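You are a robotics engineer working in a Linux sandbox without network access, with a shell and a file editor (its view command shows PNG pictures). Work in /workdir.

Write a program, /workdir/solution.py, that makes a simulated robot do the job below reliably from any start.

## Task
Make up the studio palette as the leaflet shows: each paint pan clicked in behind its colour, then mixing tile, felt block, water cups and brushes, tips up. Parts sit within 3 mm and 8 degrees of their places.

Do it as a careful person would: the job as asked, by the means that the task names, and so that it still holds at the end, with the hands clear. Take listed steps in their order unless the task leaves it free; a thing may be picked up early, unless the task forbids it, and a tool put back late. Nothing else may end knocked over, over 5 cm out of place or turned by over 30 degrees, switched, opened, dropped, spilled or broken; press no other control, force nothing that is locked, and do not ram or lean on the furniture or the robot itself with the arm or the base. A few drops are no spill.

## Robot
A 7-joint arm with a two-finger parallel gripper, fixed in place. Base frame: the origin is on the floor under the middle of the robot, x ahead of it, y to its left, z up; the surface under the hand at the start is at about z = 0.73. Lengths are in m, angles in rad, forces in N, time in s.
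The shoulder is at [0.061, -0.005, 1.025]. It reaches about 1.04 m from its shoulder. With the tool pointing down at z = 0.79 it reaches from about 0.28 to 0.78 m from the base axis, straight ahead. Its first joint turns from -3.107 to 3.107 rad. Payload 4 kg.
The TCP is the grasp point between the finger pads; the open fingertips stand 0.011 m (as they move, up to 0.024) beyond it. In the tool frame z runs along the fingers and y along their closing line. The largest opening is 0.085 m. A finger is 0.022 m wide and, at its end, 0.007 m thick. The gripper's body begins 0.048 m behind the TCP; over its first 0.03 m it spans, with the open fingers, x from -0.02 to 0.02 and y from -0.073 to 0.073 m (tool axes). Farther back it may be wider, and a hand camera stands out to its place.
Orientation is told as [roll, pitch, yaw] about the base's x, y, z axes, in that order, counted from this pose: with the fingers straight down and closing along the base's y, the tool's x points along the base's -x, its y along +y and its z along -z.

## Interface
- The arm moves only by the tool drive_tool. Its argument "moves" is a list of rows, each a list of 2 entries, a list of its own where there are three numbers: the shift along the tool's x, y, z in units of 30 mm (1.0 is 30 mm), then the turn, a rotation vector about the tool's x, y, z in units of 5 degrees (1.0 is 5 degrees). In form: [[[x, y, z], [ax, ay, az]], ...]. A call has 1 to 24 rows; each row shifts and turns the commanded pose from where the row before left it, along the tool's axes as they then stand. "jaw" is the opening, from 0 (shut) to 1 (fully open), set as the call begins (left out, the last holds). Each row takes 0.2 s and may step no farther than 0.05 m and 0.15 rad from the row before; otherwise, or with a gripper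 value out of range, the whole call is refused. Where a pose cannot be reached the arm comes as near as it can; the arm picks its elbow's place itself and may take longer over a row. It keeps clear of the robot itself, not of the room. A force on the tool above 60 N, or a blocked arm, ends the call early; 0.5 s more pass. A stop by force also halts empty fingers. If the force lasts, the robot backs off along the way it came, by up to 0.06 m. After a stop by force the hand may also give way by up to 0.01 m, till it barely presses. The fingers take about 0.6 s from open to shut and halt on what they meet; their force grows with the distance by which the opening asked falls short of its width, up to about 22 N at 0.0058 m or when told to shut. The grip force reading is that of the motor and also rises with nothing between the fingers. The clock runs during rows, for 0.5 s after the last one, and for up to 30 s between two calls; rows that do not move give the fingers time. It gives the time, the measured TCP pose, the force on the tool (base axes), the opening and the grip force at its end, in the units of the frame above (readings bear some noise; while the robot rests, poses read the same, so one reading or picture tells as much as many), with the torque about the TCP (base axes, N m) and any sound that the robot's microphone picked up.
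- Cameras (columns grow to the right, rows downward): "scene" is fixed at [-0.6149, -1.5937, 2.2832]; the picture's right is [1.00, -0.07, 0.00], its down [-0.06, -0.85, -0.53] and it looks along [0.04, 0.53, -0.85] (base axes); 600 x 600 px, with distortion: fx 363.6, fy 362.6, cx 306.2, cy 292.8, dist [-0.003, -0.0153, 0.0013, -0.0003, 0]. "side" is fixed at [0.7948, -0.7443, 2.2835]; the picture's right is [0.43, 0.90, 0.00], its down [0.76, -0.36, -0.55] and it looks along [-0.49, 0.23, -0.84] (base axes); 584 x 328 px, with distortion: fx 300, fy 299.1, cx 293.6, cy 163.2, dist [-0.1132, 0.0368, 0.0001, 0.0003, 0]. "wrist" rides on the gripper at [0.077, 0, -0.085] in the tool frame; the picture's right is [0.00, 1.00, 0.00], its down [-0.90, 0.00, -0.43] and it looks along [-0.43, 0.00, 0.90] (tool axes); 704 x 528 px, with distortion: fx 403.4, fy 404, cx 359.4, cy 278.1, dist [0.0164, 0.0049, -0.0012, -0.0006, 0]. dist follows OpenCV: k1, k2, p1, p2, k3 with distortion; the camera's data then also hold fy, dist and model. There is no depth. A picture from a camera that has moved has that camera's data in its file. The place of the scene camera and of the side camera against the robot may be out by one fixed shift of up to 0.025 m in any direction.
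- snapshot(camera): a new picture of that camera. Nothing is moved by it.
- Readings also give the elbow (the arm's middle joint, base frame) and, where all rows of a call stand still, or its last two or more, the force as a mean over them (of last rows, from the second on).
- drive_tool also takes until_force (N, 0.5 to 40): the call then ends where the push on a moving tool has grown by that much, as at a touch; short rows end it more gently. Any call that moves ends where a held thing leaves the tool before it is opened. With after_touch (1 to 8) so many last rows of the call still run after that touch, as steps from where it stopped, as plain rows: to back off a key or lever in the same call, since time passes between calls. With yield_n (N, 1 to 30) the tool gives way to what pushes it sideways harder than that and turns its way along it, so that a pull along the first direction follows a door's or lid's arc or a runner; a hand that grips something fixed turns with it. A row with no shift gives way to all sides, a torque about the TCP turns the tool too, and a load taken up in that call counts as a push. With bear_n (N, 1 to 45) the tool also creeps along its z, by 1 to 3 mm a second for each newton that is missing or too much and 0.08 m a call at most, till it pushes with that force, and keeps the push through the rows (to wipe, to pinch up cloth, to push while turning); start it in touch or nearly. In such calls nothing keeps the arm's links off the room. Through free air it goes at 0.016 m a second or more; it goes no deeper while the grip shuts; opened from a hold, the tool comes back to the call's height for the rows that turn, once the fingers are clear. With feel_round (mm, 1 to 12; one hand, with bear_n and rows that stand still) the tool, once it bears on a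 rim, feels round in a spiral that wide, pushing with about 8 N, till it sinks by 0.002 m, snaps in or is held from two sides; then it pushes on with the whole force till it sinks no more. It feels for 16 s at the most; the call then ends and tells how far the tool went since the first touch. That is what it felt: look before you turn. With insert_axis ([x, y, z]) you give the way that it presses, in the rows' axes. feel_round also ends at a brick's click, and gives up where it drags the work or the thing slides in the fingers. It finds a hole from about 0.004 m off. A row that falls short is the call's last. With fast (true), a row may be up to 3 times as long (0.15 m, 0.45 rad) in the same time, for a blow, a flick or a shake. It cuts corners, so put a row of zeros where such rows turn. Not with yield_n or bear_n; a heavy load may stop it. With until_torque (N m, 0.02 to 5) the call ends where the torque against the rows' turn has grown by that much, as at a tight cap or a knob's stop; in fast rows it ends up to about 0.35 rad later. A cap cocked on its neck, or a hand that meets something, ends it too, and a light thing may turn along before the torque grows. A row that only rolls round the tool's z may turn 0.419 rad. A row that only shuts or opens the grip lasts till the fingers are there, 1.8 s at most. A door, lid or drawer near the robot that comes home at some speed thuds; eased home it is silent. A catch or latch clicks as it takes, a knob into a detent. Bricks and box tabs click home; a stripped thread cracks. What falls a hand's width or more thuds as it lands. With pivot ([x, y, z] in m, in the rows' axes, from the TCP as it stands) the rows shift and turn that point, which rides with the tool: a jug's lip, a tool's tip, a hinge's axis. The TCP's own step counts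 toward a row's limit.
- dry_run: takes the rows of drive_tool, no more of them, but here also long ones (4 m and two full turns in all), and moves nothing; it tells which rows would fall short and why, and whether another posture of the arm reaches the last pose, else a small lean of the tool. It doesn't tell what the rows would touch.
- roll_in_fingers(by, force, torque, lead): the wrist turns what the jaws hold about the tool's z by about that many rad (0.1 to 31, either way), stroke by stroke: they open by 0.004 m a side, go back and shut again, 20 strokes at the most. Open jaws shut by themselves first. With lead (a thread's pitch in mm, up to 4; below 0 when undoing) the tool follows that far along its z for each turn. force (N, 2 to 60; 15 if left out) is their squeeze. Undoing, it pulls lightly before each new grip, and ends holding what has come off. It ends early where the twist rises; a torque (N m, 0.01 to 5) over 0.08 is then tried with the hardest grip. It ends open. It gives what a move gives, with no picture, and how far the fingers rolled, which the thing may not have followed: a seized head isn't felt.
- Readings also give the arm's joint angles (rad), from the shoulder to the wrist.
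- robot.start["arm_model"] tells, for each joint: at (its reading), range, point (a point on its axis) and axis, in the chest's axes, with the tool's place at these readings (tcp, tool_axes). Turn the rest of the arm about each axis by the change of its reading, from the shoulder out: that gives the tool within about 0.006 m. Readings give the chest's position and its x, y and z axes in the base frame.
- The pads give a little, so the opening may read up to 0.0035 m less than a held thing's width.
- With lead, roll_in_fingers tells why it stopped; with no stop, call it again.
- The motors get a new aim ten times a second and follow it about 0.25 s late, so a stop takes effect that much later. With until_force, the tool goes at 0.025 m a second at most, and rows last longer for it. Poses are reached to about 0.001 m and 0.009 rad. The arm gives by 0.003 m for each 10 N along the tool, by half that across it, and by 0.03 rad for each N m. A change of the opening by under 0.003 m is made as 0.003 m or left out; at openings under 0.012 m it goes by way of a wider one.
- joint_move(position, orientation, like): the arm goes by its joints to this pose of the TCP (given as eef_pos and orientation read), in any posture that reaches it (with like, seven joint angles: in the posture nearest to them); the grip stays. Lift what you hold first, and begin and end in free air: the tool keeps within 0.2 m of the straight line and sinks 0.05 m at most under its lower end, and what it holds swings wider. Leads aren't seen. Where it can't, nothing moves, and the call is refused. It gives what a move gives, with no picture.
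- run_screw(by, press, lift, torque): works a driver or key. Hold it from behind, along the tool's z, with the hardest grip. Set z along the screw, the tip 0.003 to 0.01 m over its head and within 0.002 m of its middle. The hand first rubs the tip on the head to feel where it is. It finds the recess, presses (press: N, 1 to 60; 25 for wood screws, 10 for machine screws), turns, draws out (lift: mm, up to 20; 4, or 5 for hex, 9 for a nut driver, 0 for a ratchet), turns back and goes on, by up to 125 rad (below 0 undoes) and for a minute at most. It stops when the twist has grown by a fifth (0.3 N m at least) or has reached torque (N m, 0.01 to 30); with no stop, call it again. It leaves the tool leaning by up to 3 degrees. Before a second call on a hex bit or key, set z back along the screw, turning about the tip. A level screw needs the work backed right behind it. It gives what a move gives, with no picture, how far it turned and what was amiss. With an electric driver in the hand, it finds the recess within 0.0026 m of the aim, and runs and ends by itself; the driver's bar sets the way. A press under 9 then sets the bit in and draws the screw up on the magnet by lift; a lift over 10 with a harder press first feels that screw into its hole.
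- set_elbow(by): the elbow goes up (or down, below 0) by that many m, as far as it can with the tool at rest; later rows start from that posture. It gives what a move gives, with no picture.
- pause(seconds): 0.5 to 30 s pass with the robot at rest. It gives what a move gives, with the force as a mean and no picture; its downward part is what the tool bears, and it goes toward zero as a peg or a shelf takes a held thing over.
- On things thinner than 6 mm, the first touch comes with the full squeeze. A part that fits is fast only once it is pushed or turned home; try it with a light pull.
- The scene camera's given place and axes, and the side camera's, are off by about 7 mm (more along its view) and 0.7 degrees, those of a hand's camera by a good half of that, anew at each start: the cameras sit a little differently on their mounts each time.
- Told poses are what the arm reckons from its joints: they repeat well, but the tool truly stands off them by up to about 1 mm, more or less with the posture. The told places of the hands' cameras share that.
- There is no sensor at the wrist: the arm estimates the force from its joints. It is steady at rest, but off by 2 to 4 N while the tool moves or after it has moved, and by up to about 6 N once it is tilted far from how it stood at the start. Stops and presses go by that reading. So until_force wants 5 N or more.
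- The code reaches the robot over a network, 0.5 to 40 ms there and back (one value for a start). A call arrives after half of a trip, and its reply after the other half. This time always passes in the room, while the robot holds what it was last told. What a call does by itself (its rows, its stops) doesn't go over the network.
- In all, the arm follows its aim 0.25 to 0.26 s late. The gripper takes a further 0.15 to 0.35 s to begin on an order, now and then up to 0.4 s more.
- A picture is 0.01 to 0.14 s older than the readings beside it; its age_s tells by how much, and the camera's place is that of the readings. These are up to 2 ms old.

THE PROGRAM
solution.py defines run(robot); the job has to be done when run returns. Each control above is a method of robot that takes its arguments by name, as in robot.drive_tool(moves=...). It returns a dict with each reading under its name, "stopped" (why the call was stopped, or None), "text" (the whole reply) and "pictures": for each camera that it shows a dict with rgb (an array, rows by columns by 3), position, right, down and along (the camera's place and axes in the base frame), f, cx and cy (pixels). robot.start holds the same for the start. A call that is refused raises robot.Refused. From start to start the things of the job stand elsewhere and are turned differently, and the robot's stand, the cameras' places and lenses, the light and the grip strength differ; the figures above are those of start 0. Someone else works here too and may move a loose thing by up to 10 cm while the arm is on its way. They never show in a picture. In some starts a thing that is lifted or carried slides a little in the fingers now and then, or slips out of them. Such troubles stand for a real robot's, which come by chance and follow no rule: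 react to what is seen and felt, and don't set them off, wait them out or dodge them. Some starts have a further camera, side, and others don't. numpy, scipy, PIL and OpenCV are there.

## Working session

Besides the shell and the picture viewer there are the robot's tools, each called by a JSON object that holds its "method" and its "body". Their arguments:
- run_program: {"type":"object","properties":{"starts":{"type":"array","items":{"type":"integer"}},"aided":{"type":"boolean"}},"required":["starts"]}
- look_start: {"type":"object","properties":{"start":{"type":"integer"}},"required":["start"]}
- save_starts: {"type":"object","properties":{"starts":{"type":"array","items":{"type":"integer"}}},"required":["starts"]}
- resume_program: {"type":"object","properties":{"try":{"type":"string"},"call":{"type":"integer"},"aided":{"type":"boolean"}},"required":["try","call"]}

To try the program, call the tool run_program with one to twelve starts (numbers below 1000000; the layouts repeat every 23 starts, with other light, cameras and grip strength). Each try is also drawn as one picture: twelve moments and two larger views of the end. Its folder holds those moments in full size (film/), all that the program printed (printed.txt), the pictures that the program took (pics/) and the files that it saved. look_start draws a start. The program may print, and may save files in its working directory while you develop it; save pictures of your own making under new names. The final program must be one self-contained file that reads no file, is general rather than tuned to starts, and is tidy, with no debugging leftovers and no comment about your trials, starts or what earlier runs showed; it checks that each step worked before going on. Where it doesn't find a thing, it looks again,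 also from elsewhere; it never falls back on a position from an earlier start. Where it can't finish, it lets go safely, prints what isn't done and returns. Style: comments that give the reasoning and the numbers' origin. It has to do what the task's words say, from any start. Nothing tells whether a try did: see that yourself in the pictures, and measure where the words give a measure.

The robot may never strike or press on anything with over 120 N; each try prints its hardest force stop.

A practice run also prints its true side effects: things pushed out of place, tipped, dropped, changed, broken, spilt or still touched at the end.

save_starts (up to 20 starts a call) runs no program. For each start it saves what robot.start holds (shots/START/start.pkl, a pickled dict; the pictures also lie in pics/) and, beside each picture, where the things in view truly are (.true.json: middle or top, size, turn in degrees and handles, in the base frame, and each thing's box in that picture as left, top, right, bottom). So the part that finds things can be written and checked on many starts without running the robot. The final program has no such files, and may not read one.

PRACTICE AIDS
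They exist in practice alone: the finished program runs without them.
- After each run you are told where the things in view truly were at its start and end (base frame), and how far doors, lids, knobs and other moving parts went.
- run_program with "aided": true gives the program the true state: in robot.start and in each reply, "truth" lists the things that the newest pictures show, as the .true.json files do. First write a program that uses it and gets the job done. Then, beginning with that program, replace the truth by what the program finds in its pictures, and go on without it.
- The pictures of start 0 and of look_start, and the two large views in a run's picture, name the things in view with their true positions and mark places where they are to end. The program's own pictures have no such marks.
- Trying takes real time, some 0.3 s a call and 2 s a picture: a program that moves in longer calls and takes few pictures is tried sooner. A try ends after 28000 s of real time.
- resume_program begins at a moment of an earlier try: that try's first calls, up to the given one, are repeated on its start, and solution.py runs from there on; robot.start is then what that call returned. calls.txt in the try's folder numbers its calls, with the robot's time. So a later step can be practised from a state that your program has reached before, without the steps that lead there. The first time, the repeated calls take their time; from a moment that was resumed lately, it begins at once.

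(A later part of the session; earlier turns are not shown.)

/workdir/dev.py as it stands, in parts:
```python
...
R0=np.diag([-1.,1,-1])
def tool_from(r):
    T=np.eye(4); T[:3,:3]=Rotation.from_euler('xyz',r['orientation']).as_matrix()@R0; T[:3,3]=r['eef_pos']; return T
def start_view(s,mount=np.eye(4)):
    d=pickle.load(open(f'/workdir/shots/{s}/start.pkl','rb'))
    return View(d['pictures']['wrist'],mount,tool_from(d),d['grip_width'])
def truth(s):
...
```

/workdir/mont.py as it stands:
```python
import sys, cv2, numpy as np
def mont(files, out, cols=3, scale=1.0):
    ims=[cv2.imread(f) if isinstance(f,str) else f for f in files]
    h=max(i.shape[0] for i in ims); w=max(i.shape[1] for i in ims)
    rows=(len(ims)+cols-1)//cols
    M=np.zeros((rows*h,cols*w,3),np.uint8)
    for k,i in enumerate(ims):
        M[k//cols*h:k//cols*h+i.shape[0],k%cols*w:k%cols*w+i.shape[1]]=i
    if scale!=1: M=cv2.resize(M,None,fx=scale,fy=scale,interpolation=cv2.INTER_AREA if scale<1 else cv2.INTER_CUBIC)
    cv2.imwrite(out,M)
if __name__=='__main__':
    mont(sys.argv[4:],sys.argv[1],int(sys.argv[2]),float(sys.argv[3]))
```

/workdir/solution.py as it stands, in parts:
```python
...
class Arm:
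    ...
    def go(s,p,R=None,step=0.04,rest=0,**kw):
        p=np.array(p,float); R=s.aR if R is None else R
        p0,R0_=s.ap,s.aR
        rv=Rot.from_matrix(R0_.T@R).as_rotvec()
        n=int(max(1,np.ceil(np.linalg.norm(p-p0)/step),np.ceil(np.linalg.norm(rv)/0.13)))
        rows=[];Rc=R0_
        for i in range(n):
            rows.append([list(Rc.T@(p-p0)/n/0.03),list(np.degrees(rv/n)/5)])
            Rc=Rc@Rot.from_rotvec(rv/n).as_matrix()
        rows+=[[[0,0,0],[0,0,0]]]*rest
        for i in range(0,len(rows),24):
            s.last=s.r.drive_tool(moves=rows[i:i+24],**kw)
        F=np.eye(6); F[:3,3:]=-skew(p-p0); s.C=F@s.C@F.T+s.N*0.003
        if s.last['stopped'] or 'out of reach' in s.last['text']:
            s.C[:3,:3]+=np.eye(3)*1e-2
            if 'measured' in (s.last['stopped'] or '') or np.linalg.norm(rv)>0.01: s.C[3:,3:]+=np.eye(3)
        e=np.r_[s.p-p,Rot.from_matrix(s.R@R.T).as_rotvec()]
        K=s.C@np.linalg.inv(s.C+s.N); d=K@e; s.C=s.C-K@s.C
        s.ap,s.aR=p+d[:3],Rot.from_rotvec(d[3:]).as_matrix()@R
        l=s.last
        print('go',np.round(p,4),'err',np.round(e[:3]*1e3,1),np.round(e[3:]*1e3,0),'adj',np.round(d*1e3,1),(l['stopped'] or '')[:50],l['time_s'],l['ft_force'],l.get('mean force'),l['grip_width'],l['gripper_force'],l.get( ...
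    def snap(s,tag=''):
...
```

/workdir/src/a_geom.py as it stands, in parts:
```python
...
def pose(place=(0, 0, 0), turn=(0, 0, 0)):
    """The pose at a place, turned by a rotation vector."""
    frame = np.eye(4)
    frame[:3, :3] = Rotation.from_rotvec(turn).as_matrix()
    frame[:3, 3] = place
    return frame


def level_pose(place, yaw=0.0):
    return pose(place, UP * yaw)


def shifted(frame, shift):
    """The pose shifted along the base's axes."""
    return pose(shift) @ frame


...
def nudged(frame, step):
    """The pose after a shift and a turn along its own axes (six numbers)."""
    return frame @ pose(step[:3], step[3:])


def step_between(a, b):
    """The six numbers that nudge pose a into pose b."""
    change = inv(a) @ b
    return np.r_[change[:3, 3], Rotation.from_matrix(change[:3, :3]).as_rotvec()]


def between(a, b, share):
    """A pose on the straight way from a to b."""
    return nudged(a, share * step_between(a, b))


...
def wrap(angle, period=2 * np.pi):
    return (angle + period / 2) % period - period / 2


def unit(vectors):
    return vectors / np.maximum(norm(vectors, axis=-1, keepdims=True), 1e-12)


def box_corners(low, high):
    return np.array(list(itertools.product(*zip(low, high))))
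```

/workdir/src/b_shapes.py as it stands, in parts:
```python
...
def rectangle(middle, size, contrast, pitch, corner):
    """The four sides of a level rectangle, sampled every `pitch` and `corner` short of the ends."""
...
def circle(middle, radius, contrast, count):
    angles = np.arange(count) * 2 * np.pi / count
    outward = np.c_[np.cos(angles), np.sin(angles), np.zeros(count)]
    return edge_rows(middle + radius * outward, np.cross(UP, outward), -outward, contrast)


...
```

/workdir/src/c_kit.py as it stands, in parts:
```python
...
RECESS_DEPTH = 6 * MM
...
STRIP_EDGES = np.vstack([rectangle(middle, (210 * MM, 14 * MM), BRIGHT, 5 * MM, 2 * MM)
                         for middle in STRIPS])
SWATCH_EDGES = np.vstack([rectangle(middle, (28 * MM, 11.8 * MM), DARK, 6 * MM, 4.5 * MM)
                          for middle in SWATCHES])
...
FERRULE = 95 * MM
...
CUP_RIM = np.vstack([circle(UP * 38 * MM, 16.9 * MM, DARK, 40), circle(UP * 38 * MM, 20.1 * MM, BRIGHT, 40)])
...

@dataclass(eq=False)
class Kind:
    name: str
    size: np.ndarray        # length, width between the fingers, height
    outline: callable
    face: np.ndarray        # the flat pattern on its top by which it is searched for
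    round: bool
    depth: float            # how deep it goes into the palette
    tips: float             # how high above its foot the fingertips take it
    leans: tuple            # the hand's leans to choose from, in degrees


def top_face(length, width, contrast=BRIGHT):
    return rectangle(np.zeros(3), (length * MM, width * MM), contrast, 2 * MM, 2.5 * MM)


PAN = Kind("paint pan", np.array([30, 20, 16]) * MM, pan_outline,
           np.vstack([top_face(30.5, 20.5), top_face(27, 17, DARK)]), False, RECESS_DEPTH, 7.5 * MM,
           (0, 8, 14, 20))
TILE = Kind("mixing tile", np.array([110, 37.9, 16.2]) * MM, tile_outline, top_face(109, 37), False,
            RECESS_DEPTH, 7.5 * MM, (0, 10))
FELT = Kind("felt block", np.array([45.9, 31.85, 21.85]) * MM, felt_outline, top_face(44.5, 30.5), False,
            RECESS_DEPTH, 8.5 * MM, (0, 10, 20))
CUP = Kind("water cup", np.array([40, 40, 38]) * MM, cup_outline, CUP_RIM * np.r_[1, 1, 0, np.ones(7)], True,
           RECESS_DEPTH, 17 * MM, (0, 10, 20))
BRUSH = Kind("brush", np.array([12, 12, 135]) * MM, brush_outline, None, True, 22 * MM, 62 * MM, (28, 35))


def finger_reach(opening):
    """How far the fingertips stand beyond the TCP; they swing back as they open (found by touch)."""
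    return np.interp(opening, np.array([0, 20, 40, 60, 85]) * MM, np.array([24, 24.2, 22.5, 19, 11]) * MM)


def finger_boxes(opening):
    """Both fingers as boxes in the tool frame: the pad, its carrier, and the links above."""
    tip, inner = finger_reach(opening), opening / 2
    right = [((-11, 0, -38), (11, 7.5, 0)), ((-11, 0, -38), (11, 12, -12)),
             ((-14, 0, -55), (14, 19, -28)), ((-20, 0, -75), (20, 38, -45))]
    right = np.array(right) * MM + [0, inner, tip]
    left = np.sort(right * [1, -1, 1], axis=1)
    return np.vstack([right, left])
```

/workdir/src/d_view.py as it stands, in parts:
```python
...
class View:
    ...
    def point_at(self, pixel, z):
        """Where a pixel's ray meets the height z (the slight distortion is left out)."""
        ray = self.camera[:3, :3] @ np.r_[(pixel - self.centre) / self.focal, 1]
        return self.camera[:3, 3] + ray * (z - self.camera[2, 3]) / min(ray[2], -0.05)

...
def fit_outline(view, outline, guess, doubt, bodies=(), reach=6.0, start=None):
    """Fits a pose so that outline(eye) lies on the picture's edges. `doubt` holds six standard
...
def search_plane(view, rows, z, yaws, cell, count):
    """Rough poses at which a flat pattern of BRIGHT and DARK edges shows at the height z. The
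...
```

```bash
cd /workdir && python - <<'EOF'
s=open('src/c_kit.py').read()
i=s.index('@dataclass(eq=False)\nclass Kind'); j=s.index('def finger_reach')
s=s[:i]+'''@dataclass(eq=False)
class Kind:
    name: str
    size: np.ndarray        # length, width between the fingers, height
    outline: callable
    face: np.ndarray        # the flat pattern on its top by which it is searched for
    round: bool
    depth: float            # how deep it goes into the palette
    tips: float             # how high above its foot the fingers end
    pad: float              # how far up the pads its axis crosses their middle
    leans: tuple            # the hand's leans to choose from, in degrees

    def corners(self):
        return box_corners(self.size * [-0.5, -0.5, 0], self.size * [0.5, 0.5, 1])

    def points(self):
        """Points all round its sides, for keeping the hand off it."""
        ring = (circle(np.zeros(3), self.size[0] / 2, ANY, 12) if self.round
                else rectangle(np.zeros(3), self.size, ANY, 8 * MM, 0))[:, PLACE]
        heights = np.linspace(0, self.size[2], 2 + int(self.size[2] / (12 * MM)))
        return np.vstack([ring + UP * height for height in heights])


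def top_face(length, width, contrast=BRIGHT):
    return rectangle(np.zeros(3), (length * MM, width * MM), contrast, 2 * MM, 2.5 * MM)


# The fingers end 1.5 mm above the palette when a flat part is home. The brush is taken by the
# thick of its handle with a leaning hand, which lets its bristles pass in front of the palm.
PAN = Kind("paint pan", np.array([30, 20, 16]) * MM, pan_outline,
           np.vstack([top_face(30.5, 20.5), top_face(27, 17, DARK)]),
           round=False, depth=RECESS_DEPTH, tips=7.5 * MM, pad=4 * MM, leans=(0, 8, 14, 20))
TILE = Kind("mixing tile", np.array([110, 37.9, 16.2]) * MM, tile_outline, top_face(109, 37),
            round=False, depth=RECESS_DEPTH, tips=7.5 * MM, pad=4 * MM, leans=(0, 10))
FELT = Kind("felt block", np.array([45.9, 31.85, 21.85]) * MM, felt_outline, top_face(44.5, 30.5),
            round=False, depth=RECESS_DEPTH, tips=8.5 * MM, pad=7 * MM, leans=(0, 10, 20))
CUP = Kind("water cup", np.array([40, 40, 38]) * MM, cup_outline, CUP_RIM * np.r_[1, 1, 0, np.ones(7)],
           round=True, depth=RECESS_DEPTH, tips=17 * MM, pad=10 * MM, leans=(0, 10, 20))
BRUSH = Kind("brush", np.array([12, 12, 135]) * MM, brush_outline, None,
             round=True, depth=22 * MM, tips=59 * MM, pad=24 * MM, leans=(32, 38))


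def above(outline, height):
    """The outline of a part that stands this deep in a hole."""
    def rest(eye):
        rows = outline(eye)
        return rows[rows[:, 2] > height]
    return rest


# ---------------------------------------------------------------------------
# The hand

def hand_pose(place, yaw=0.0, lean=0.0):
    """Fingers down and closing across the heading `yaw`; a lean swings them toward that heading."""
    return level_pose(place, yaw) @ pose(turn=(0, np.pi - lean, 0))


def heading_of(tool):
    """The hand's yaw, counted so that it stays clear of the last joint's end (a little above 0)."""
    return wrap(np.arctan2(-tool[0, 1], tool[1, 1]) + 90 * DEG) - 90 * DEG


'''+s[j:]+'''def hand_boxes(opening):
    """The fingers, the palm as told, and a generous allowance for the wrist and the camera."""
    span = opening / 2 / MM + 38
    body = [((-20, -span, -78), (20, span, -48)), ((-42, -42, -300), (42, 42, -78)),
            ((20, -45, -125), (100, 45, -75))]
    return np.vstack([finger_boxes(opening), np.array(body) * MM])


def clearance(frame, boxes, points):
    """The least distance from the points to boxes that ride on a pose."""
    local = put(inv(frame), points)[:, None]
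    return norm(np.maximum(np.maximum(boxes[:, 0] - local, local - boxes[:, 1]), 0), axis=2).min()


'''
open('src/c_kit.py','w').write(s)
EOF
cat > src/e_find.py <<'EOF'
# ---------------------------------------------------------------------------
# Finding things in one picture

def doubts(sideways, height, tilt, yaw):
    """Standard deviations for fit_outline, from millimetres and degrees."""
    return np.array([sideways * MM, sideways * MM, height * MM, tilt * DEG, tilt * DEG, yaw * DEG])


def spot_palette(view, z, bodies):
    """The palette's best fit. Its swatches repeat every 35 mm, so the search also answers one
    swatch to the side; the fit of the whole outline tells which is right."""
    pattern = np.vstack([STRIP_EDGES, SWATCH_EDGES])
    fits = [fit_outline(view, palette_outline, guess, doubts(5, 5, 0.6, 3), bodies)
            for guess in search_plane(view, pattern, z, np.arange(-180, 180, 2) * DEG, 2 * MM, 6)]
    return max(fits, key=lambda fit: fit.agreement * min(fit.in_view, 0.8), default=None)


def brush_guesses(view, floor):
    """Poses for each long red streak. An upright brush points away from the spot under the camera,
    and the streak's outer end is then the edge of its ferrule."""
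    red = cv2.GaussianBlur(view.redness, (0, 0), 1.0) > 0.45
    count, labels, stats, _ = cv2.connectedComponentsWithStats(red.astype(np.uint8))
    for label in 1 + np.flatnonzero(stats[1:, cv2.CC_STAT_AREA] > 150):
        pixels = np.argwhere(labels == label)[:, ::-1].astype(float)
        middle = pixels.mean(axis=0)
        _, spread, (axis, _) = np.linalg.svd(pixels - middle, full_matrices=False)
        if spread[0] > 2 * spread[1]:
            ends = [middle + axis * length for length in np.percentile((pixels - middle) @ axis, (0.3, 99.7))]
            tops = [view.point_at(end, floor + FERRULE) for end in ends]
            top = max(tops, key=lambda point: norm(point - view.camera[:3, 3]))
            yield level_pose(top - UP * FERRULE)


def spot(view, kind, desk):
    """Fits of all upright parts of a kind that the picture shows."""
    if kind is BRUSH:
        outline, guesses = above(brush_outline, 28 * MM), brush_guesses(view, desk + 8 * MM)
    else:
        yaws = [0.0] if kind.round else np.arange(-np.pi / 2, np.pi / 2, 2.5 * MM / kind.size[0])
        cell = 1 * MM if kind.size[0] < 42 * MM else 2 * MM
        tops = search_plane(view, kind.face, desk + 7 * MM + kind.size[2], yaws, cell, 30 if kind is PAN else 5)
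        outline, guesses = kind.outline, [shifted(top, -UP * kind.size[2]) for top in tops]
    return [fit_outline(view, outline, guess, doubts(8, 8, 0.2, 5), view.hand, reach=4) for guess in guesses]


EOF
cat > src/f_arm.py <<'EOF'
# ---------------------------------------------------------------------------
# Moving

class Arm:
    """Drives the tool to poses. Rows add up on the robot's commanded pose, which is not told. It is
    reckoned here as `aim`, and a Kalman filter trims it by the poses measured in free air, which
    scatter about it by 0.3 mm and 3 mrad."""

    SCATTER = np.diag([0.3 * MM] * 3 + [3e-3] * 3) ** 2
    STILL = [[0, 0, 0], [0, 0, 0]]

    def __init__(self, robot):
        self.robot = robot
        self.read(robot.start)
        self.aim, self.aim_doubt = self.tool, self.SCATTER.copy()
        model = robot.start["arm_model"]
        shoulder, elbow, wrist = np.array(model["point"])[[1, 3, 5]]
        self.shoulder = robot.start["chest position"] + shoulder
        self.length = norm(elbow - shoulder) + norm(wrist - elbow)
        self.hand_length = norm(model["tcp"] - wrist)

    def read(self, reply):
        self.tool = pose(reply["eef_pos"], Rotation.from_euler("xyz", reply["orientation"]).as_rotvec())
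        self.tool = self.tool @ hand_pose((0, 0, 0))
        self.opening = reply["grip_width"]
        self.force = norm(reply["ft_force"])
        self.stopped = reply["stopped"] or ("out of reach" if "out of reach" in reply["text"] else None)
        self.clicked = "snap" in reply["text"] or "click" in reply["text"]

    @staticmethod
    def rows(start, goals, pace, turn):
        """Equal steps along straight ways from goal to goal."""
        rows = []
        for goal in goals:
            step = step_between(start, goal)
            count = int(np.ceil(max(norm(step[:3]) / pace, norm(step[3:]) / turn, 1e-6)))
            stops = [between(start, goal, share) for share in np.linspace(0, 1, count + 1)]
            for step in map(step_between, stops, stops[1:]):
                rows.append([(step[:3] / (30 * MM)).tolist(), (step[3:] / (5 * DEG)).tolist()])
            start = goal
        return rows

    def move(self, *goals, pace=40 * MM, rest=0, opening=None, **stops):
        """Goes through the goals at `pace` a row. Gives False if the robot stopped on the way."""
        rows = self.rows(self.aim, goals, pace, 0.13) + [self.STILL] * rest
        if opening is not None:
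            stops["jaw"] = float(np.clip(opening / (85 * MM), 0, 1))
        for first in range(0, len(rows), 24):
            self.read(self.robot.drive_tool(moves=rows[first:first + 24], **stops))
            if self.stopped:
                break
        self.follow(goals[-1] if goals else self.aim)
        return not self.stopped

    def follow(self, goal):
        """Brings the reckoned aim up to date after a move toward the goal."""
        back = inv(goal) @ self.aim
        carry = np.kron(np.eye(2), back[:3, :3])
        carry[:3, 3:] = np.cross(back[:3, 3], back[:3, :3].T).T
        self.aim_doubt = carry @ self.aim_doubt @ carry.T + 0.005 * self.SCATTER
        self.aim = goal
        miss = step_between(goal, self.tool)
        if self.stopped and "row's line" in self.stopped:
            line = np.r_[unit(back[:3, 3]), 0, 0, 0]
            self.aim = nudged(goal, line * (line @ miss))
            self.aim_doubt += np.outer(line, line) * (2 * MM) ** 2
        elif self.stopped or (self.force < 3 and norm(miss[:3]) > 3 * MM):
            self.aim, self.aim_doubt = self.tool, 25 * self.SCATTER
        elif self.force < 3:
            gain = self.aim_doubt @ inv(self.aim_doubt + self.SCATTER)
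            self.aim = nudged(goal, gain @ miss)
            self.aim_doubt -= gain @ self.aim_doubt

    def set_opening(self, opening):
        self.move(rest=1, opening=opening)

    def stretch(self, tool):
        """How far the arm has to be straightened for a pose; 1 is all the way."""
        return norm(put(tool, (0, 0, -self.hand_length)) - self.shoulder) / self.length

    def can_follow(self, goals):
        rows = self.rows(self.aim, goals, 1.0, np.pi)
        return "fall short" not in self.robot.dry_run(moves=rows)["text"]


EOF
cat > build.py <<'EOF'
import sys,glob
s=''.join(open(f).read() for f in sorted(glob.glob('/workdir/src/*.py')))
for t in sys.argv[1:]: s+='\n\n'+open(t).read()
open('/workdir/solution.py','w').write(s.rstrip()+'\n')
EOF
cat > tail_survey.py <<'EOF'
import pickle
def run(robot):
    a=Arm(robot); log=[]
    for r,b in ((.66,30),(.6,3),(.63,-23),(.5,-23)):
        b*=DEG
        a.move(hand_pose((r*np.cos(b),r*np.sin(b),.95),b-10*DEG),rest=2)
        p=robot.snapshot(camera='wrist')
        log.append((p['pictures']['wrist'],a.tool,a.opening))
    pickle.dump(log,open('log.pkl','wb'))
EOF
python build.py tail_survey.py && python -c "
from dev import *
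print(np.round(hand_pose((0,0,0),.3,.2)[:3,:3]-Rotation.from_euler('xyz',[0,-.2,.3]).as_matrix()@R0,5), heading_of(hand_pose((0,0,0),-3.3,.2)))
for s in range(23):
    d=pickle.load(open(f'shots/{s}/start.pkl','rb')); print(s,d['eef_pos'],d['joint angles'],d['chest position'])
"
```

```text
[[ 0.  0.  0.]
 [ 0.  0.  0.]
 [-0.  0.  0.]] -3.299999999999999
0 [0.5257, 0.2499, 0.9996] [0.237, 0.604, -0.464, 1.234, 0.262, 1.361, 2.457] [0.0, 0.0, 1.0248]
1 [0.5051, -0.002, 0.993] [-0.62, 0.552, -0.979, 1.55, 0.469, 1.293, 2.721] [0.0, -0.0, 1.0248]
2 [0.4745, -0.2657, 1.0559] [-0.229, 0.471, 0.576, 1.271, -0.251, 1.471, -2.36] [-0.0, -0.0001, 1.0249]
3 [0.4259, 0.2031, 1.0562] [0.084, 0.321, -0.583, 1.497, 0.178, 1.377, 2.466] [0.0001, -0.0001, 1.0248]
4 [0.5207, -0.1556, 1.0142] [0.11, 0.503, 0.716, 1.4, -0.33, 1.36, -2.529] [0.0001, -0.0001, 1.0249]
5 [0.4371, 0.1429, 1.0198] [-0.209, 0.349, -0.777, 1.63, 0.253, 1.267, 2.529] [0.0001, 0.0, 1.0248]
6 [0.2785, 0.3884, 1.0044] [1.023, 0.363, -0.044, 1.546, 0.016, 1.23, 2.072] [0.0, -0.0002, 1.0247]
7 [0.4728, -0.1961, 1.0339] [0.007, 0.408, 0.682, 1.459, -0.258, 1.365, -2.452] [0.0, 0.0, 1.0246]
8 [0.5343, -0.099, 0.9776] [0.257, 0.539, 0.752, 1.485, -0.377, 1.265, -2.602] [-0.0, -0.0001, 1.0246]
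9 [0.4501, -0.0973, 1.074] [0.003, 0.218, 0.321, 1.527, -0.07, 1.405, -2.819] [-0.0, 0.0, 1.0248]
10 [0.4726, -0.23, 1.0449] [-0.077, 0.442, 0.689, 1.377, -0.279, 1.419, -2.381] [-0.0, -0.0001, 1.0247]
11 [0.4177, -0.1923, 1.0727] [-0.04, 0.246, 0.597, 1.524, -0.14, 1.414, -2.496] [-0.0001, -0.0001, 1.0247]
12 [0.4611, 0.1247, 1.0257] [-0.314, 0.421, -0.899, 1.564, 0.339, 1.319, 2.513] [0.0001, 0.0001, 1.0248]
13 [0.5408, -0.0508, 1.0156] [0.356, 0.504, 0.757, 1.407, -0.346, 1.368, -2.735] [-0.0, 0.0001, 1.0249]
14 [0.3637, 0.3546, 0.9999] [0.777, 0.419, -0.124, 1.48, 0.054, 1.244, 2.234] [-0.0, -0.0001, 1.0246]
15 [0.3454, 0.3012, 1.0095] [0.712, 0.295, -0.129, 1.632, 0.04, 1.216, 2.292] [-0.0002, -0.0001, 1.0246]
16 [0.452, 0.0866, 1.0648] [-0.555, 0.426, -1.147, 1.518, 0.389, 1.447, 2.536] [0.0001, 0.0, 1.0248]
17 [0.5418, 0.0515, 0.9906] [-0.424, 0.63, -0.929, 1.417, 0.504, 1.344, 2.618] [-0.0001, -0.0001, 1.0247]
18 [0.5374, -0.0795, 1.0198] [0.309, 0.508, 0.784, 1.396, -0.356, 1.384, -2.663] [0.0, 0.0002, 1.0248]
19 [0.3699, 0.3009, 0.9723] [0.712, 0.363, -0.075, 1.658, 0.03, 1.121, 2.347] [-0.0002, -0.0001, 1.0247]
20 [0.3928, 0.2852, 0.9983] [0.56, 0.363, -0.204, 1.578, 0.077, 1.21, 2.36] [0.0001, -0.0001, 1.0247]
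21 [0.3204, 0.3299, 1.0601] [0.871, 0.271, -0.038, 1.496, 0.01, 1.375, 2.232] [-0.0001, -0.0, 1.0248]
22 [0.5397, 0.0657, 0.9747] [-0.403, 0.654, -0.946, 1.449, 0.538, 1.312, 2.56] [-0.0001, 0.0001, 1.0249]
```

{"method": "run_program", "body": {"starts": [1,2,3,4,5,6,7,8,9,10,11,12], "aided": true}}

```text
start 1: the program ran to its end; ended at 10 s after 8 calls; force stops 0; side effects: none; picture: runs/008_start1/film.png
truly, at the start (base frame, m): studio palette middle [0.564, 0.071, 0.751], turned -87.0 degrees; water cup middle [0.602, -0.162, 0.757], turned -86.0 degrees; water cup middle [0.608, -0.242, 0.757], turned -86.0 degrees; mop brush middle [0.67, -0.232, 0.805], turned -86.0 degrees; mixing tile middle [0.544, -0.206, 0.746], turned -86.0 degrees; felt blotting block middle [0.473, -0.23, 0.749], turned -133.0 degrees; yellow paint pan middle [0.644, 0.36, 0.742], turned -90.0 degrees; orange paint pan middle [0.528, 0.304, 0.742], turned -90.0 degrees; red paint pan middle [0.702, 0.416, 0.742], turned -90.0 degrees; pink paint pan middle [0.586, 0.36, 0.742], turned -90.0 degrees; purple paint pan middle [0.702, 0.304, 0.742], turned -90.0 degrees; blue paint pan middle [0.528, 0.416, 0.742], turned -90.0 degrees; teal paint pan middle [0.586, 0.304, 0.742], turned -90.0 degrees; green paint pan middle [0.702, 0.36, 0.742], turned -90.0 degrees; brown paint pan middle [0.528, 0.36, 0.742], turned -90.0 degrees; black paint pan middle [0.644, 0.304, 0.742], turned -90.0 degrees
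truly, at the end (base frame, m): studio palette middle [0.564, 0.071, 0.751], turned -87.0 degrees; water cup middle [0.602, -0.162, 0.757], turned -86.0 degrees; mop brush middle [0.665, -0.162, 0.805], turned -86.0 degrees; water cup middle [0.608, -0.242, 0.757], turned -86.0 degrees; mop brush middle [0.67, -0.232, 0.805], turned -86.0 degrees; mixing tile middle [0.544, -0.206, 0.746], turned -86.0 degrees; felt blotting block middle [0.473, -0.23, 0.749], turned -133.0 degrees; yellow paint pan middle [0.644, 0.36, 0.742], turned -90.0 degrees; orange paint pan middle [0.528, 0.304, 0.742], turned -90.0 degrees; red paint pan middle [0.702, 0.416, 0.742], turned -90.0 degrees; pink paint pan middle [0.586, 0.36, 0.742], turned -90.0 degrees; purple paint pan middle [0.702, 0.304, 0.742], turned -90.0 degrees; blue paint pan middle [0.528, 0.416, 0.742], turned -90.0 degrees; teal paint pan middle [0.586, 0.304, 0.742], turned -90.0 degrees; green paint pan middle [0.702, 0.36, 0.742], turned -90.0 degrees; brown paint pan middle [0.528, 0.36, 0.742], turned -90.0 degrees

start 2: the program ran to its end; ended at 11 s after 8 calls; force stops 0; side effects: none; picture: runs/008_start2/film.png
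truly, at the start (base frame, m): studio palette middle [0.54, 0.071, 0.751], turned -88.0 degrees; water cup middle [0.629, -0.168, 0.757], turned -87.0 degrees; mop brush middle [0.692, -0.17, 0.805], turned -87.0 degrees; water cup middle [0.632, -0.248, 0.757], turned -87.0 degrees; mop brush middle [0.695, -0.24, 0.805], turned -87.0 degrees; mixing tile middle [0.57, -0.211, 0.746], turned -87.0 degrees; felt blotting block middle [0.511, -0.214, 0.749], turned -87.0 degrees; yellow paint pan middle [0.644, 0.36, 0.742], turned -90.0 degrees; orange paint pan middle [0.528, 0.304, 0.742], turned -90.0 degrees; red paint pan middle [0.702, 0.416, 0.742], turned -90.0 degrees; pink paint pan middle [0.586, 0.36, 0.742], turned -90.0 degrees; purple paint pan middle [0.702, 0.304, 0.742], turned -90.0 degrees; blue paint pan middle [0.528, 0.416, 0.742], turned -90.0 degrees; teal paint pan middle [0.586, 0.304, 0.742], turned -90.0 degrees; green paint pan middle [0.702, 0.36, 0.742], turned -90.0 degrees; brown paint pan middle [0.528, 0.36, 0.742], turned -90.0 degrees
truly, at the end (base frame, m): studio palette middle [0.54, 0.071, 0.751], turned -88.0 degrees; water cup middle [0.629, -0.168, 0.757], turned -87.0 degrees; mop brush middle [0.692, -0.17, 0.805], turned -87.0 degrees; water cup middle [0.632, -0.248, 0.757], turned -87.0 degrees; mop brush middle [0.695, -0.24, 0.805], turned -87.0 degrees; mixing tile middle [0.57, -0.211, 0.746], turned -87.0 degrees; felt blotting block middle [0.511, -0.214, 0.749], turned -87.0 degrees; yellow paint pan middle [0.644, 0.36, 0.742], turned -90.0 degrees; orange paint pan middle [0.528, 0.304, 0.742], turned -90.0 degrees; red paint pan middle [0.702, 0.416, 0.742], turned -90.0 degrees; pink paint pan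 middle [0.586, 0.36, 0.742], turned -90.0 degrees; purple paint pan middle [0.702, 0.304, 0.742], turned -90.0 degrees; blue paint pan middle [0.528, 0.416, 0.742], turned -90.0 degrees; teal paint pan middle [0.586, 0.304, 0.742], turned -90.0 degrees; green paint pan middle [0.702, 0.36, 0.742], turned -90.0 degrees; brown paint pan middle [0.528, 0.36, 0.742], turned -90.0 degrees

start 3: the program ran to its end; ended at 9 s after 8 calls; force stops 0; side effects: none; picture: runs/008_start3/film.png
truly, at the start (base frame, m): studio palette middle [0.542, 0.074, 0.751], turned -85.0 degrees; water cup middle [0.618, -0.171, 0.757], turned -78.0 degrees; mop brush middle [0.681, -0.164, 0.805], turned -78.0 degrees; water cup middle [0.648, -0.249, 0.757], turned -51.0 degrees; mop brush middle [0.695, -0.232, 0.805], turned -78.0 degrees; mixing tile middle [0.567, -0.223, 0.746], turned -78.0 degrees; felt blotting block middle [0.509, -0.235, 0.749], turned -78.0 degrees; yellow paint pan middle [0.644, 0.36, 0.742], turned -90.0 degrees; orange paint pan middle [0.528, 0.304, 0.742], turned -90.0 degrees; red paint pan middle [0.702, 0.416, 0.742], turned -90.0 degrees; pink paint pan middle [0.586, 0.36, 0.742], turned -90.0 degrees; purple paint pan middle [0.702, 0.304, 0.742], turned -90.0 degrees; blue paint pan middle [0.528, 0.416, 0.742], turned -90.0 degrees; teal paint pan middle [0.586, 0.304, 0.742], turned -90.0 degrees; green paint pan middle [0.702, 0.36, 0.742], turned -90.0 degrees; brown paint pan middle [0.528, 0.36, 0.742], turned -90.0 degrees
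truly, at the end (base frame, m): studio palette middle [0.542, 0.074, 0.751], turned -85.0 degrees; water cup middle [0.618, -0.171, 0.757], turned -78.0 degrees; mop brush middle [0.681, -0.164, 0.805], turned -78.0 degrees; water cup middle [0.648, -0.249, 0.757], turned -51.0 degrees; mop brush middle [0.695, -0.232, 0.805], turned -78.0 degrees; mixing tile middle [0.567, -0.223, 0.746], turned -78.0 degrees; felt blotting block middle [0.509, -0.235, 0.749], turned -78.0 degrees; yellow paint pan middle [0.644, 0.36, 0.742], turned -90.0 degrees; orange paint pan middle [0.528, 0.304, 0.742], turned -90.0 degrees; red paint pan middle [0.702, 0.416, 0.742], turned -90.0 degrees; pink paint pan middle [0.586, 0.36, 0.742], turned -90.0 degrees; blue paint pan middle [0.528, 0.416, 0.742], turned -90.0 degrees; brown paint pan middle [0.528, 0.36, 0.742], turned -90.0 degrees; black paint pan middle [0.644, 0.304, 0.742], turned -90.0 degrees; gold paint pan middle [0.586, 0.416, 0.742], turned -90.0 degrees; silver paint pan middle [0.644, 0.416, 0.742], turned -90.0 degrees

start 4: the program ran to its end; ended at 10 s after 8 calls; force stops 0; side effects: none; picture: runs/008_start4/film.png
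truly, at the start (base frame, m): studio palette middle [0.543, -0.034, 0.751], turned -91.0 degrees; water cup middle [0.649, -0.282, 0.757], turned -97.0 degrees; mop brush middle [0.711, -0.295, 0.805], turned -97.0 degrees; water cup middle [0.639, -0.362, 0.757], turned -97.0 degrees; mop brush middle [0.702, -0.364, 0.805], turned -97.0 degrees; mixing tile middle [0.583, -0.314, 0.746], turned -97.0 degrees; felt blotting block middle [0.509, -0.312, 0.749], turned 180.0 degrees; yellow paint pan middle [0.644, 0.26, 0.742], turned -90.0 degrees; orange paint pan middle [0.528, 0.204, 0.742], turned -90.0 degrees; red paint pan middle [0.702, 0.316, 0.742], turned -90.0 degrees; pink paint pan middle [0.586, 0.26, 0.742], turned -90.0 degrees; purple paint pan middle [0.702, 0.204, 0.742], turned -90.0 degrees; blue paint pan middle [0.528, 0.316, 0.742], turned -90.0 degrees; teal paint pan middle [0.586, 0.204, 0.742], turned -90.0 degrees; green paint pan middle [0.702, 0.26, 0.742], turned -90.0 degrees; brown paint pan middle [0.528, 0.26, 0.742], turned -90.0 degrees
truly, at the end (base frame, m): studio palette middle [0.543, -0.034, 0.751], turned -91.0 degrees; water cup middle [0.649, -0.282, 0.757], turned -97.0 degrees; mop brush middle [0.711, -0.295, 0.805], turned -97.0 degrees; water cup middle [0.639, -0.362, 0.757], turned -97.0 degrees; mop brush middle [0.702, -0.364, 0.805], turned -97.0 degrees; mixing tile middle [0.583, -0.314, 0.746], turned -97.0 degrees; felt blotting block middle [0.509, -0.312, 0.749], turned 180.0 degrees; yellow paint pan middle [0.644, 0.26, 0.742], turned -90.0 degrees; orange paint pan middle [0.528, 0.204, 0.742], turned -90.0 degrees; red paint pan middle [0.702, 0.316, 0.742], turned -90.0 degrees; pink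 paint pan middle [0.586, 0.26, 0.742], turned -90.0 degrees; purple paint pan middle [0.702, 0.204, 0.742], turned -90.0 degrees; blue paint pan middle [0.528, 0.316, 0.742], turned -90.0 degrees; teal paint pan middle [0.586, 0.204, 0.742], turned -90.0 degrees; green paint pan middle [0.702, 0.26, 0.742], turned -90.0 degrees; brown paint pan middle [0.528, 0.26, 0.742], turned -90.0 degrees

start 5: the program ran to its end; ended at 9 s after 8 calls; force stops 0; side effects: none; picture: runs/008_start5/film.png
truly, at the start (base frame, m): studio palette middle [0.565, 0.057, 0.751], turned -86.0 degrees; water cup middle [0.652, -0.168, 0.757], turned -123.0 degrees; mop brush middle [0.703, -0.17, 0.805], turned -90.0 degrees; water cup middle [0.64, -0.245, 0.757], turned -90.0 degrees; mop brush middle [0.703, -0.24, 0.805], turned -90.0 degrees; mixing tile middle [0.579, -0.205, 0.746], turned -90.0 degrees; felt blotting block middle [0.52, -0.205, 0.749], turned -90.0 degrees; yellow paint pan middle [0.644, 0.36, 0.742], turned -90.0 degrees; orange paint pan middle [0.528, 0.304, 0.742], turned -90.0 degrees; red paint pan middle [0.702, 0.416, 0.742], turned -90.0 degrees; pink paint pan middle [0.586, 0.36, 0.742], turned -90.0 degrees; purple paint pan middle [0.702, 0.304, 0.742], turned -90.0 degrees; blue paint pan middle [0.528, 0.416, 0.742], turned -90.0 degrees; teal paint pan middle [0.586, 0.304, 0.742], turned -90.0 degrees; green paint pan middle [0.702, 0.36, 0.742], turned -90.0 degrees; brown paint pan middle [0.528, 0.36, 0.742], turned -90.0 degrees
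truly, at the end (base frame, m): studio palette middle [0.565, 0.057, 0.751], turned -86.0 degrees; water cup middle [0.652, -0.168, 0.757], turned -123.0 degrees; mop brush middle [0.703, -0.17, 0.805], turned -90.0 degrees; water cup middle [0.64, -0.245, 0.757], turned -90.0 degrees; mop brush middle [0.703, -0.24, 0.805], turned -90.0 degrees; mixing tile middle [0.579, -0.205, 0.746], turned -90.0 degrees; felt blotting block middle [0.52, -0.205, 0.749], turned -90.0 degrees; yellow paint pan middle [0.644, 0.36, 0.742], turned -90.0 degrees; orange paint pan middle [0.528, 0.304, 0.742], turned -90.0 degrees; red paint pan middle [0.702, 0.416, 0.742], turned -90.0 degrees; pink paint pan middle [0.586, 0.36, 0.742], turned -90.0 degrees; purple paint pan middle [0.702, 0.304, 0.742], turned -90.0 degrees; blue paint pan middle [0.528, 0.416, 0.742], turned -90.0 degrees; teal paint pan middle [0.586, 0.304, 0.742], turned -90.0 degrees; green paint pan middle [0.702, 0.36, 0.742], turned -90.0 degrees; brown paint pan middle [0.528, 0.36, 0.742], turned -90.0 degrees

start 6: the program ran to its end; ended at 9 s after 8 calls; force stops 0; side effects: none; picture: runs/008_start6/film.png
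truly, at the start (base frame, m): studio palette middle [0.551, 0.066, 0.751], turned -91.0 degrees; water cup middle [0.643, -0.169, 0.757], turned -93.0 degrees; mop brush middle [0.706, -0.178, 0.805], turned -93.0 degrees; water cup middle [0.639, -0.249, 0.757], turned -93.0 degrees; mop brush middle [0.702, -0.248, 0.805], turned -93.0 degrees; mixing tile middle [0.58, -0.206, 0.746], turned -93.0 degrees; felt blotting block middle [0.504, -0.2, 0.749], turned 23.0 degrees; yellow paint pan middle [0.644, 0.36, 0.742], turned -90.0 degrees; orange paint pan middle [0.528, 0.304, 0.742], turned -90.0 degrees; red paint pan middle [0.702, 0.416, 0.742], turned -90.0 degrees; pink paint pan middle [0.586, 0.36, 0.742], turned -90.0 degrees; purple paint pan middle [0.702, 0.304, 0.742], turned -90.0 degrees; blue paint pan middle [0.528, 0.416, 0.742], turned -90.0 degrees; teal paint pan middle [0.586, 0.304, 0.742], turned -90.0 degrees; green paint pan middle [0.702, 0.36, 0.742], turned -90.0 degrees; brown paint pan middle [0.528, 0.36, 0.742], turned -90.0 degrees
truly, at the end (base frame, m): studio palette middle [0.551, 0.066, 0.751], turned -91.0 degrees; water cup middle [0.643, -0.169, 0.757], turned -93.0 degrees; mop brush middle [0.706, -0.178, 0.805], turned -93.0 degrees; water cup middle [0.639, -0.249, 0.757], turned -93.0 degrees; mop brush middle [0.702, -0.248, 0.805], turned -93.0 degrees; mixing tile middle [0.58, -0.206, 0.746], turned -93.0 degrees; felt blotting block middle [0.504, -0.2, 0.749], turned 23.0 degrees; yellow paint pan middle [0.644, 0.36, 0.742], turned -90.0 degrees; red paint pan middle [0.702, 0.416, 0.742], turned -90.0 degrees; purple paint pan middle [0.702, 0.304, 0.742], turned -90.0 degrees; teal paint pan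 middle [0.586, 0.304, 0.742], turned -90.0 degrees; green paint pan middle [0.702, 0.36, 0.742], turned -90.0 degrees; black paint pan middle [0.644, 0.304, 0.742], turned -90.0 degrees; silver paint pan middle [0.644, 0.416, 0.742], turned -90.0 degrees; brush stand middle [0.616, -0.208, 0.747], turned -93.0 degrees

start 7: the program ran to its end; ended at 10 s after 8 calls; force stops 0; side effects: none; picture: runs/008_start7/film.png
truly, at the start (base frame, m): studio palette middle [0.547, 0.069, 0.751], turned -88.0 degrees; water cup middle [0.613, -0.173, 0.757], turned -76.0 degrees; mop brush middle [0.676, -0.162, 0.805], turned -76.0 degrees; water cup middle [0.646, -0.247, 0.757], turned -111.0 degrees; mop brush middle [0.693, -0.23, 0.805], turned -76.0 degrees; mixing tile middle [0.564, -0.227, 0.746], turned -76.0 degrees; felt blotting block middle [0.492, -0.243, 0.749], turned -156.0 degrees; yellow paint pan middle [0.644, 0.36, 0.742], turned -90.0 degrees; orange paint pan middle [0.528, 0.304, 0.742], turned -90.0 degrees; red paint pan middle [0.702, 0.416, 0.742], turned -90.0 degrees; pink paint pan middle [0.586, 0.36, 0.742], turned -90.0 degrees; purple paint pan middle [0.702, 0.304, 0.742], turned -90.0 degrees; blue paint pan middle [0.528, 0.416, 0.742], turned -90.0 degrees; teal paint pan middle [0.586, 0.304, 0.742], turned -90.0 degrees; green paint pan middle [0.702, 0.36, 0.742], turned -90.0 degrees; brown paint pan middle [0.528, 0.36, 0.742], turned -90.0 degrees
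truly, at the end (base frame, m): studio palette middle [0.547, 0.069, 0.751], turned -88.0 degrees; water cup middle [0.613, -0.173, 0.757], turned -76.0 degrees; mop brush middle [0.676, -0.162, 0.805], turned -76.0 degrees; water cup middle [0.646, -0.247, 0.757], turned -111.0 degrees; mop brush middle [0.693, -0.23, 0.805], turned -76.0 degrees; mixing tile middle [0.564, -0.227, 0.746], turned -76.0 degrees; felt blotting block middle [0.492, -0.243, 0.749], turned -156.0 degrees; yellow paint pan middle [0.644, 0.36, 0.742], turned -90.0 degrees; orange paint pan middle [0.528, 0.304, 0.742], turned -90.0 degrees; red paint pan middle [0.702, 0.416, 0.742], turned -90.0 degrees; pink paint pan middle [0.586, 0.36, 0.742], turned -90.0 degrees; purple paint pan middle [0.702, 0.304, 0.742], turned -90.0 degrees; blue paint pan middle [0.528, 0.416, 0.742], turned -90.0 degrees; teal paint pan middle [0.586, 0.304, 0.742], turned -90.0 degrees; green paint pan middle [0.702, 0.36, 0.742], turned -90.0 degrees; brown paint pan middle [0.528, 0.36, 0.742], turned -90.0 degrees

start 8: the program ran to its end; ended at 10 s after 8 calls; force stops 0; side effects: none; picture: runs/008_start8/film.png
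truly, at the start (base frame, m): studio palette middle [0.555, 0.065, 0.751], turned -99.0 degrees; water cup middle [0.64, -0.165, 0.757], turned -90.0 degrees; mop brush middle [0.703, -0.17, 0.805], turned -90.0 degrees; water cup middle [0.64, -0.245, 0.757], turned -90.0 degrees; mixing tile middle [0.579, -0.205, 0.746], turned -90.0 degrees; felt blotting block middle [0.52, -0.205, 0.749], turned -90.0 degrees; yellow paint pan middle [0.644, 0.36, 0.742], turned -90.0 degrees; orange paint pan middle [0.528, 0.304, 0.742], turned -90.0 degrees; red paint pan middle [0.702, 0.416, 0.742], turned -90.0 degrees; pink paint pan middle [0.586, 0.36, 0.742], turned -90.0 degrees; purple paint pan middle [0.702, 0.304, 0.742], turned -90.0 degrees; blue paint pan middle [0.528, 0.416, 0.742], turned -90.0 degrees; teal paint pan middle [0.586, 0.304, 0.742], turned -90.0 degrees; green paint pan middle [0.702, 0.36, 0.742], turned -90.0 degrees; brown paint pan middle [0.528, 0.36, 0.742], turned -90.0 degrees; black paint pan middle [0.644, 0.304, 0.742], turned -90.0 degrees
truly, at the end (base frame, m): studio palette middle [0.555, 0.065, 0.751], turned -99.0 degrees; water cup middle [0.64, -0.165, 0.757], turned -90.0 degrees; mop brush middle [0.703, -0.17, 0.805], turned -90.0 degrees; water cup middle [0.64, -0.245, 0.757], turned -90.0 degrees; mop brush middle [0.703, -0.24, 0.805], turned -90.0 degrees; mixing tile middle [0.579, -0.205, 0.746], turned -90.0 degrees; felt blotting block middle [0.52, -0.205, 0.749], turned -90.0 degrees; yellow paint pan middle [0.644, 0.36, 0.742], turned -90.0 degrees; orange paint pan middle [0.528, 0.304, 0.742], turned -90.0 degrees; red paint pan middle [0.702, 0.416, 0.742], turned -90.0 degrees; pink paint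 pan middle [0.586, 0.36, 0.742], turned -90.0 degrees; purple paint pan middle [0.702, 0.304, 0.742], turned -90.0 degrees; blue paint pan middle [0.528, 0.416, 0.742], turned -90.0 degrees; teal paint pan middle [0.586, 0.304, 0.742], turned -90.0 degrees; green paint pan middle [0.702, 0.36, 0.742], turned -90.0 degrees; brown paint pan middle [0.528, 0.36, 0.742], turned -90.0 degrees

start 9: the program ran to its end; ended at 10 s after 8 calls; force stops 0; side effects: none; picture: runs/008_start9/film.png
truly, at the start (base frame, m): studio palette middle [0.567, 0.069, 0.751], turned -98.0 degrees; water cup middle [0.613, -0.169, 0.757], turned -83.0 degrees; mop brush middle [0.677, -0.167, 0.805], turned -83.0 degrees; water cup middle [0.623, -0.249, 0.757], turned -83.0 degrees; mop brush middle [0.685, -0.237, 0.805], turned -83.0 degrees; mixing tile middle [0.557, -0.216, 0.746], turned -83.0 degrees; felt blotting block middle [0.499, -0.223, 0.749], turned -83.0 degrees; yellow paint pan middle [0.644, 0.36, 0.742], turned -90.0 degrees; orange paint pan middle [0.528, 0.304, 0.742], turned -90.0 degrees; red paint pan middle [0.702, 0.416, 0.742], turned -90.0 degrees; pink paint pan middle [0.586, 0.36, 0.742], turned -90.0 degrees; purple paint pan middle [0.702, 0.304, 0.742], turned -90.0 degrees; blue paint pan middle [0.528, 0.416, 0.742], turned -90.0 degrees; teal paint pan middle [0.586, 0.304, 0.742], turned -90.0 degrees; green paint pan middle [0.702, 0.36, 0.742], turned -90.0 degrees; brown paint pan middle [0.528, 0.36, 0.742], turned -90.0 degrees
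truly, at the end (base frame, m): studio palette middle [0.567, 0.069, 0.751], turned -98.0 degrees; water cup middle [0.613, -0.169, 0.757], turned -83.0 degrees; mop brush middle [0.677, -0.167, 0.805], turned -83.0 degrees; water cup middle [0.623, -0.249, 0.757], turned -83.0 degrees; mop brush middle [0.685, -0.237, 0.805], turned -83.0 degrees; mixing tile middle [0.557, -0.216, 0.746], turned -83.0 degrees; felt blotting block middle [0.499, -0.223, 0.749], turned -83.0 degrees; yellow paint pan middle [0.644, 0.36, 0.742], turned -90.0 degrees; orange paint pan middle [0.528, 0.304, 0.742], turned -90.0 degrees; red paint pan middle [0.702, 0.416, 0.742], turned -90.0 degrees; pink paint pan middle [0.586, 0.36, 0.742], turned -90.0 degrees; purple paint pan middle [0.702, 0.304, 0.742], turned -90.0 degrees; blue paint pan middle [0.528, 0.416, 0.742], turned -90.0 degrees; teal paint pan middle [0.586, 0.304, 0.742], turned -90.0 degrees; green paint pan middle [0.702, 0.36, 0.742], turned -90.0 degrees; brown paint pan middle [0.528, 0.36, 0.742], turned -90.0 degrees

start 10: the program ran to its end; ended at 11 s after 8 calls; force stops 0; side effects: none; picture: runs/008_start10/film.png
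truly, at the start (base frame, m): studio palette middle [0.567, 0.07, 0.751], turned -90.0 degrees; water cup middle [0.592, -0.168, 0.757], turned -80.0 degrees; mop brush middle [0.655, -0.162, 0.805], turned -80.0 degrees; water cup middle [0.607, -0.247, 0.757], turned -80.0 degrees; mop brush middle [0.668, -0.231, 0.805], turned -80.0 degrees; mixing tile middle [0.54, -0.218, 0.746], turned -80.0 degrees; felt blotting block middle [0.482, -0.229, 0.749], turned -80.0 degrees; yellow paint pan middle [0.644, 0.36, 0.742], turned -90.0 degrees; orange paint pan middle [0.528, 0.304, 0.742], turned -90.0 degrees; red paint pan middle [0.702, 0.416, 0.742], turned -90.0 degrees; pink paint pan middle [0.586, 0.36, 0.742], turned -90.0 degrees; purple paint pan middle [0.702, 0.304, 0.742], turned -90.0 degrees; blue paint pan middle [0.528, 0.416, 0.742], turned -90.0 degrees; teal paint pan middle [0.586, 0.304, 0.742], turned -90.0 degrees; green paint pan middle [0.702, 0.36, 0.742], turned -90.0 degrees; brown paint pan middle [0.528, 0.36, 0.742], turned -90.0 degrees
truly, at the end (base frame, m): studio palette middle [0.567, 0.07, 0.751], turned -90.0 degrees; water cup middle [0.592, -0.168, 0.757], turned -80.0 degrees; mop brush middle [0.655, -0.162, 0.805], turned -80.0 degrees; water cup middle [0.607, -0.247, 0.757], turned -80.0 degrees; mop brush middle [0.668, -0.231, 0.805], turned -80.0 degrees; mixing tile middle [0.54, -0.218, 0.746], turned -80.0 degrees; felt blotting block middle [0.482, -0.229, 0.749], turned -80.0 degrees; yellow paint pan middle [0.644, 0.36, 0.742], turned -90.0 degrees; orange paint pan middle [0.528, 0.304, 0.742], turned -90.0 degrees; red paint pan middle [0.702, 0.416, 0.742], turned -90.0 degrees; pink paint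 pan middle [0.586, 0.36, 0.742], turned -90.0 degrees; purple paint pan middle [0.702, 0.304, 0.742], turned -90.0 degrees; blue paint pan middle [0.528, 0.416, 0.742], turned -90.0 degrees; teal paint pan middle [0.586, 0.304, 0.742], turned -90.0 degrees; green paint pan middle [0.702, 0.36, 0.742], turned -90.0 degrees; brown paint pan middle [0.528, 0.36, 0.742], turned -90.0 degrees

start 11: the program ran to its end; ended at 10 s after 8 calls; force stops 0; side effects: none; picture: runs/008_start11/film.png
truly, at the start (base frame, m): studio palette middle [0.551, -0.044, 0.751], turned -87.0 degrees; water cup middle [0.647, -0.286, 0.757], turned -93.0 degrees; mop brush middle [0.709, -0.295, 0.805], turned -93.0 degrees; water cup middle [0.652, -0.349, 0.757], turned 104.0 degrees; mop brush middle [0.705, -0.365, 0.805], turned -93.0 degrees; mixing tile middle [0.583, -0.323, 0.746], turned -93.0 degrees; felt blotting block middle [0.524, -0.319, 0.749], turned -93.0 degrees; yellow paint pan middle [0.644, 0.26, 0.742], turned -90.0 degrees; orange paint pan middle [0.528, 0.204, 0.742], turned -90.0 degrees; red paint pan middle [0.702, 0.316, 0.742], turned -90.0 degrees; pink paint pan middle [0.586, 0.26, 0.742], turned -90.0 degrees; purple paint pan middle [0.702, 0.204, 0.742], turned -90.0 degrees; blue paint pan middle [0.528, 0.316, 0.742], turned -90.0 degrees; teal paint pan middle [0.586, 0.204, 0.742], turned -90.0 degrees; green paint pan middle [0.702, 0.26, 0.742], turned -90.0 degrees; brown paint pan middle [0.528, 0.26, 0.742], turned -90.0 degrees
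truly, at the end (base frame, m): studio palette middle [0.551, -0.044, 0.751], turned -87.0 degrees; water cup middle [0.647, -0.286, 0.757], turned -93.0 degrees; mop brush middle [0.709, -0.295, 0.805], turned -93.0 degrees; water cup middle [0.652, -0.349, 0.757], turned 104.0 degrees; mop brush middle [0.705, -0.365, 0.805], turned -93.0 degrees; mixing tile middle [0.583, -0.323, 0.746], turned -93.0 degrees; felt blotting block middle [0.524, -0.319, 0.749], turned -93.0 degrees; yellow paint pan middle [0.644, 0.26, 0.742], turned -90.0 degrees; orange paint pan middle [0.528, 0.204, 0.742], turned -90.0 degrees; red paint pan middle [0.702, 0.316, 0.742], turned -90.0 degrees; pink paint pan middle [0.586, 0.26, 0.742], turned -90.0 degrees; purple paint pan middle [0.702, 0.204, 0.742], turned -90.0 degrees; blue paint pan middle [0.528, 0.316, 0.742], turned -90.0 degrees; teal paint pan middle [0.586, 0.204, 0.742], turned -90.0 degrees; green paint pan middle [0.702, 0.26, 0.742], turned -90.0 degrees; brown paint pan middle [0.528, 0.26, 0.742], turned -90.0 degrees

start 12: the program ran to its end; ended at 9 s after 8 calls; force stops 0; side effects: none; picture: runs/008_start12/film.png
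truly, at the start (base frame, m): studio palette middle [0.54, 0.073, 0.751], turned -93.0 degrees; water cup middle [0.63, -0.156, 0.757], turned 96.0 degrees; mop brush middle [0.688, -0.166, 0.805], turned -86.0 degrees; water cup middle [0.63, -0.245, 0.757], turned -86.0 degrees; mop brush middle [0.693, -0.236, 0.805], turned -86.0 degrees; mixing tile middle [0.566, -0.209, 0.746], turned -86.0 degrees; felt blotting block middle [0.5, -0.195, 0.749], turned 16.0 degrees; yellow paint pan middle [0.644, 0.36, 0.742], turned -90.0 degrees; orange paint pan middle [0.528, 0.304, 0.742], turned -90.0 degrees; red paint pan middle [0.702, 0.416, 0.742], turned -90.0 degrees; pink paint pan middle [0.586, 0.36, 0.742], turned -90.0 degrees; purple paint pan middle [0.702, 0.304, 0.742], turned -90.0 degrees; blue paint pan middle [0.528, 0.416, 0.742], turned -90.0 degrees; teal paint pan middle [0.586, 0.304, 0.742], turned -90.0 degrees; green paint pan middle [0.702, 0.36, 0.742], turned -90.0 degrees; brown paint pan middle [0.528, 0.36, 0.742], turned -90.0 degrees
truly, at the end (base frame, m): studio palette middle [0.54, 0.073, 0.751], turned -93.0 degrees; water cup middle [0.63, -0.156, 0.757], turned 96.0 degrees; mop brush middle [0.688, -0.166, 0.805], turned -86.0 degrees; water cup middle [0.63, -0.245, 0.757], turned -86.0 degrees; mop brush middle [0.693, -0.236, 0.805], turned -86.0 degrees; mixing tile middle [0.566, -0.209, 0.746], turned -86.0 degrees; felt blotting block middle [0.5, -0.195, 0.749], turned 16.0 degrees; yellow paint pan middle [0.644, 0.36, 0.742], turned -90.0 degrees; orange paint pan middle [0.528, 0.304, 0.742], turned -90.0 degrees; red paint pan middle [0.702, 0.416, 0.742], turned -90.0 degrees; pink paint pan middle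 [0.586, 0.36, 0.742], turned -90.0 degrees; purple paint pan middle [0.702, 0.304, 0.742], turned -90.0 degrees; blue paint pan middle [0.528, 0.416, 0.742], turned -90.0 degrees; teal paint pan middle [0.586, 0.304, 0.742], turned -90.0 degrees; green paint pan middle [0.702, 0.36, 0.742], turned -90.0 degrees; brown paint pan middle [0.528, 0.36, 0.742], turned -90.0 degrees
```

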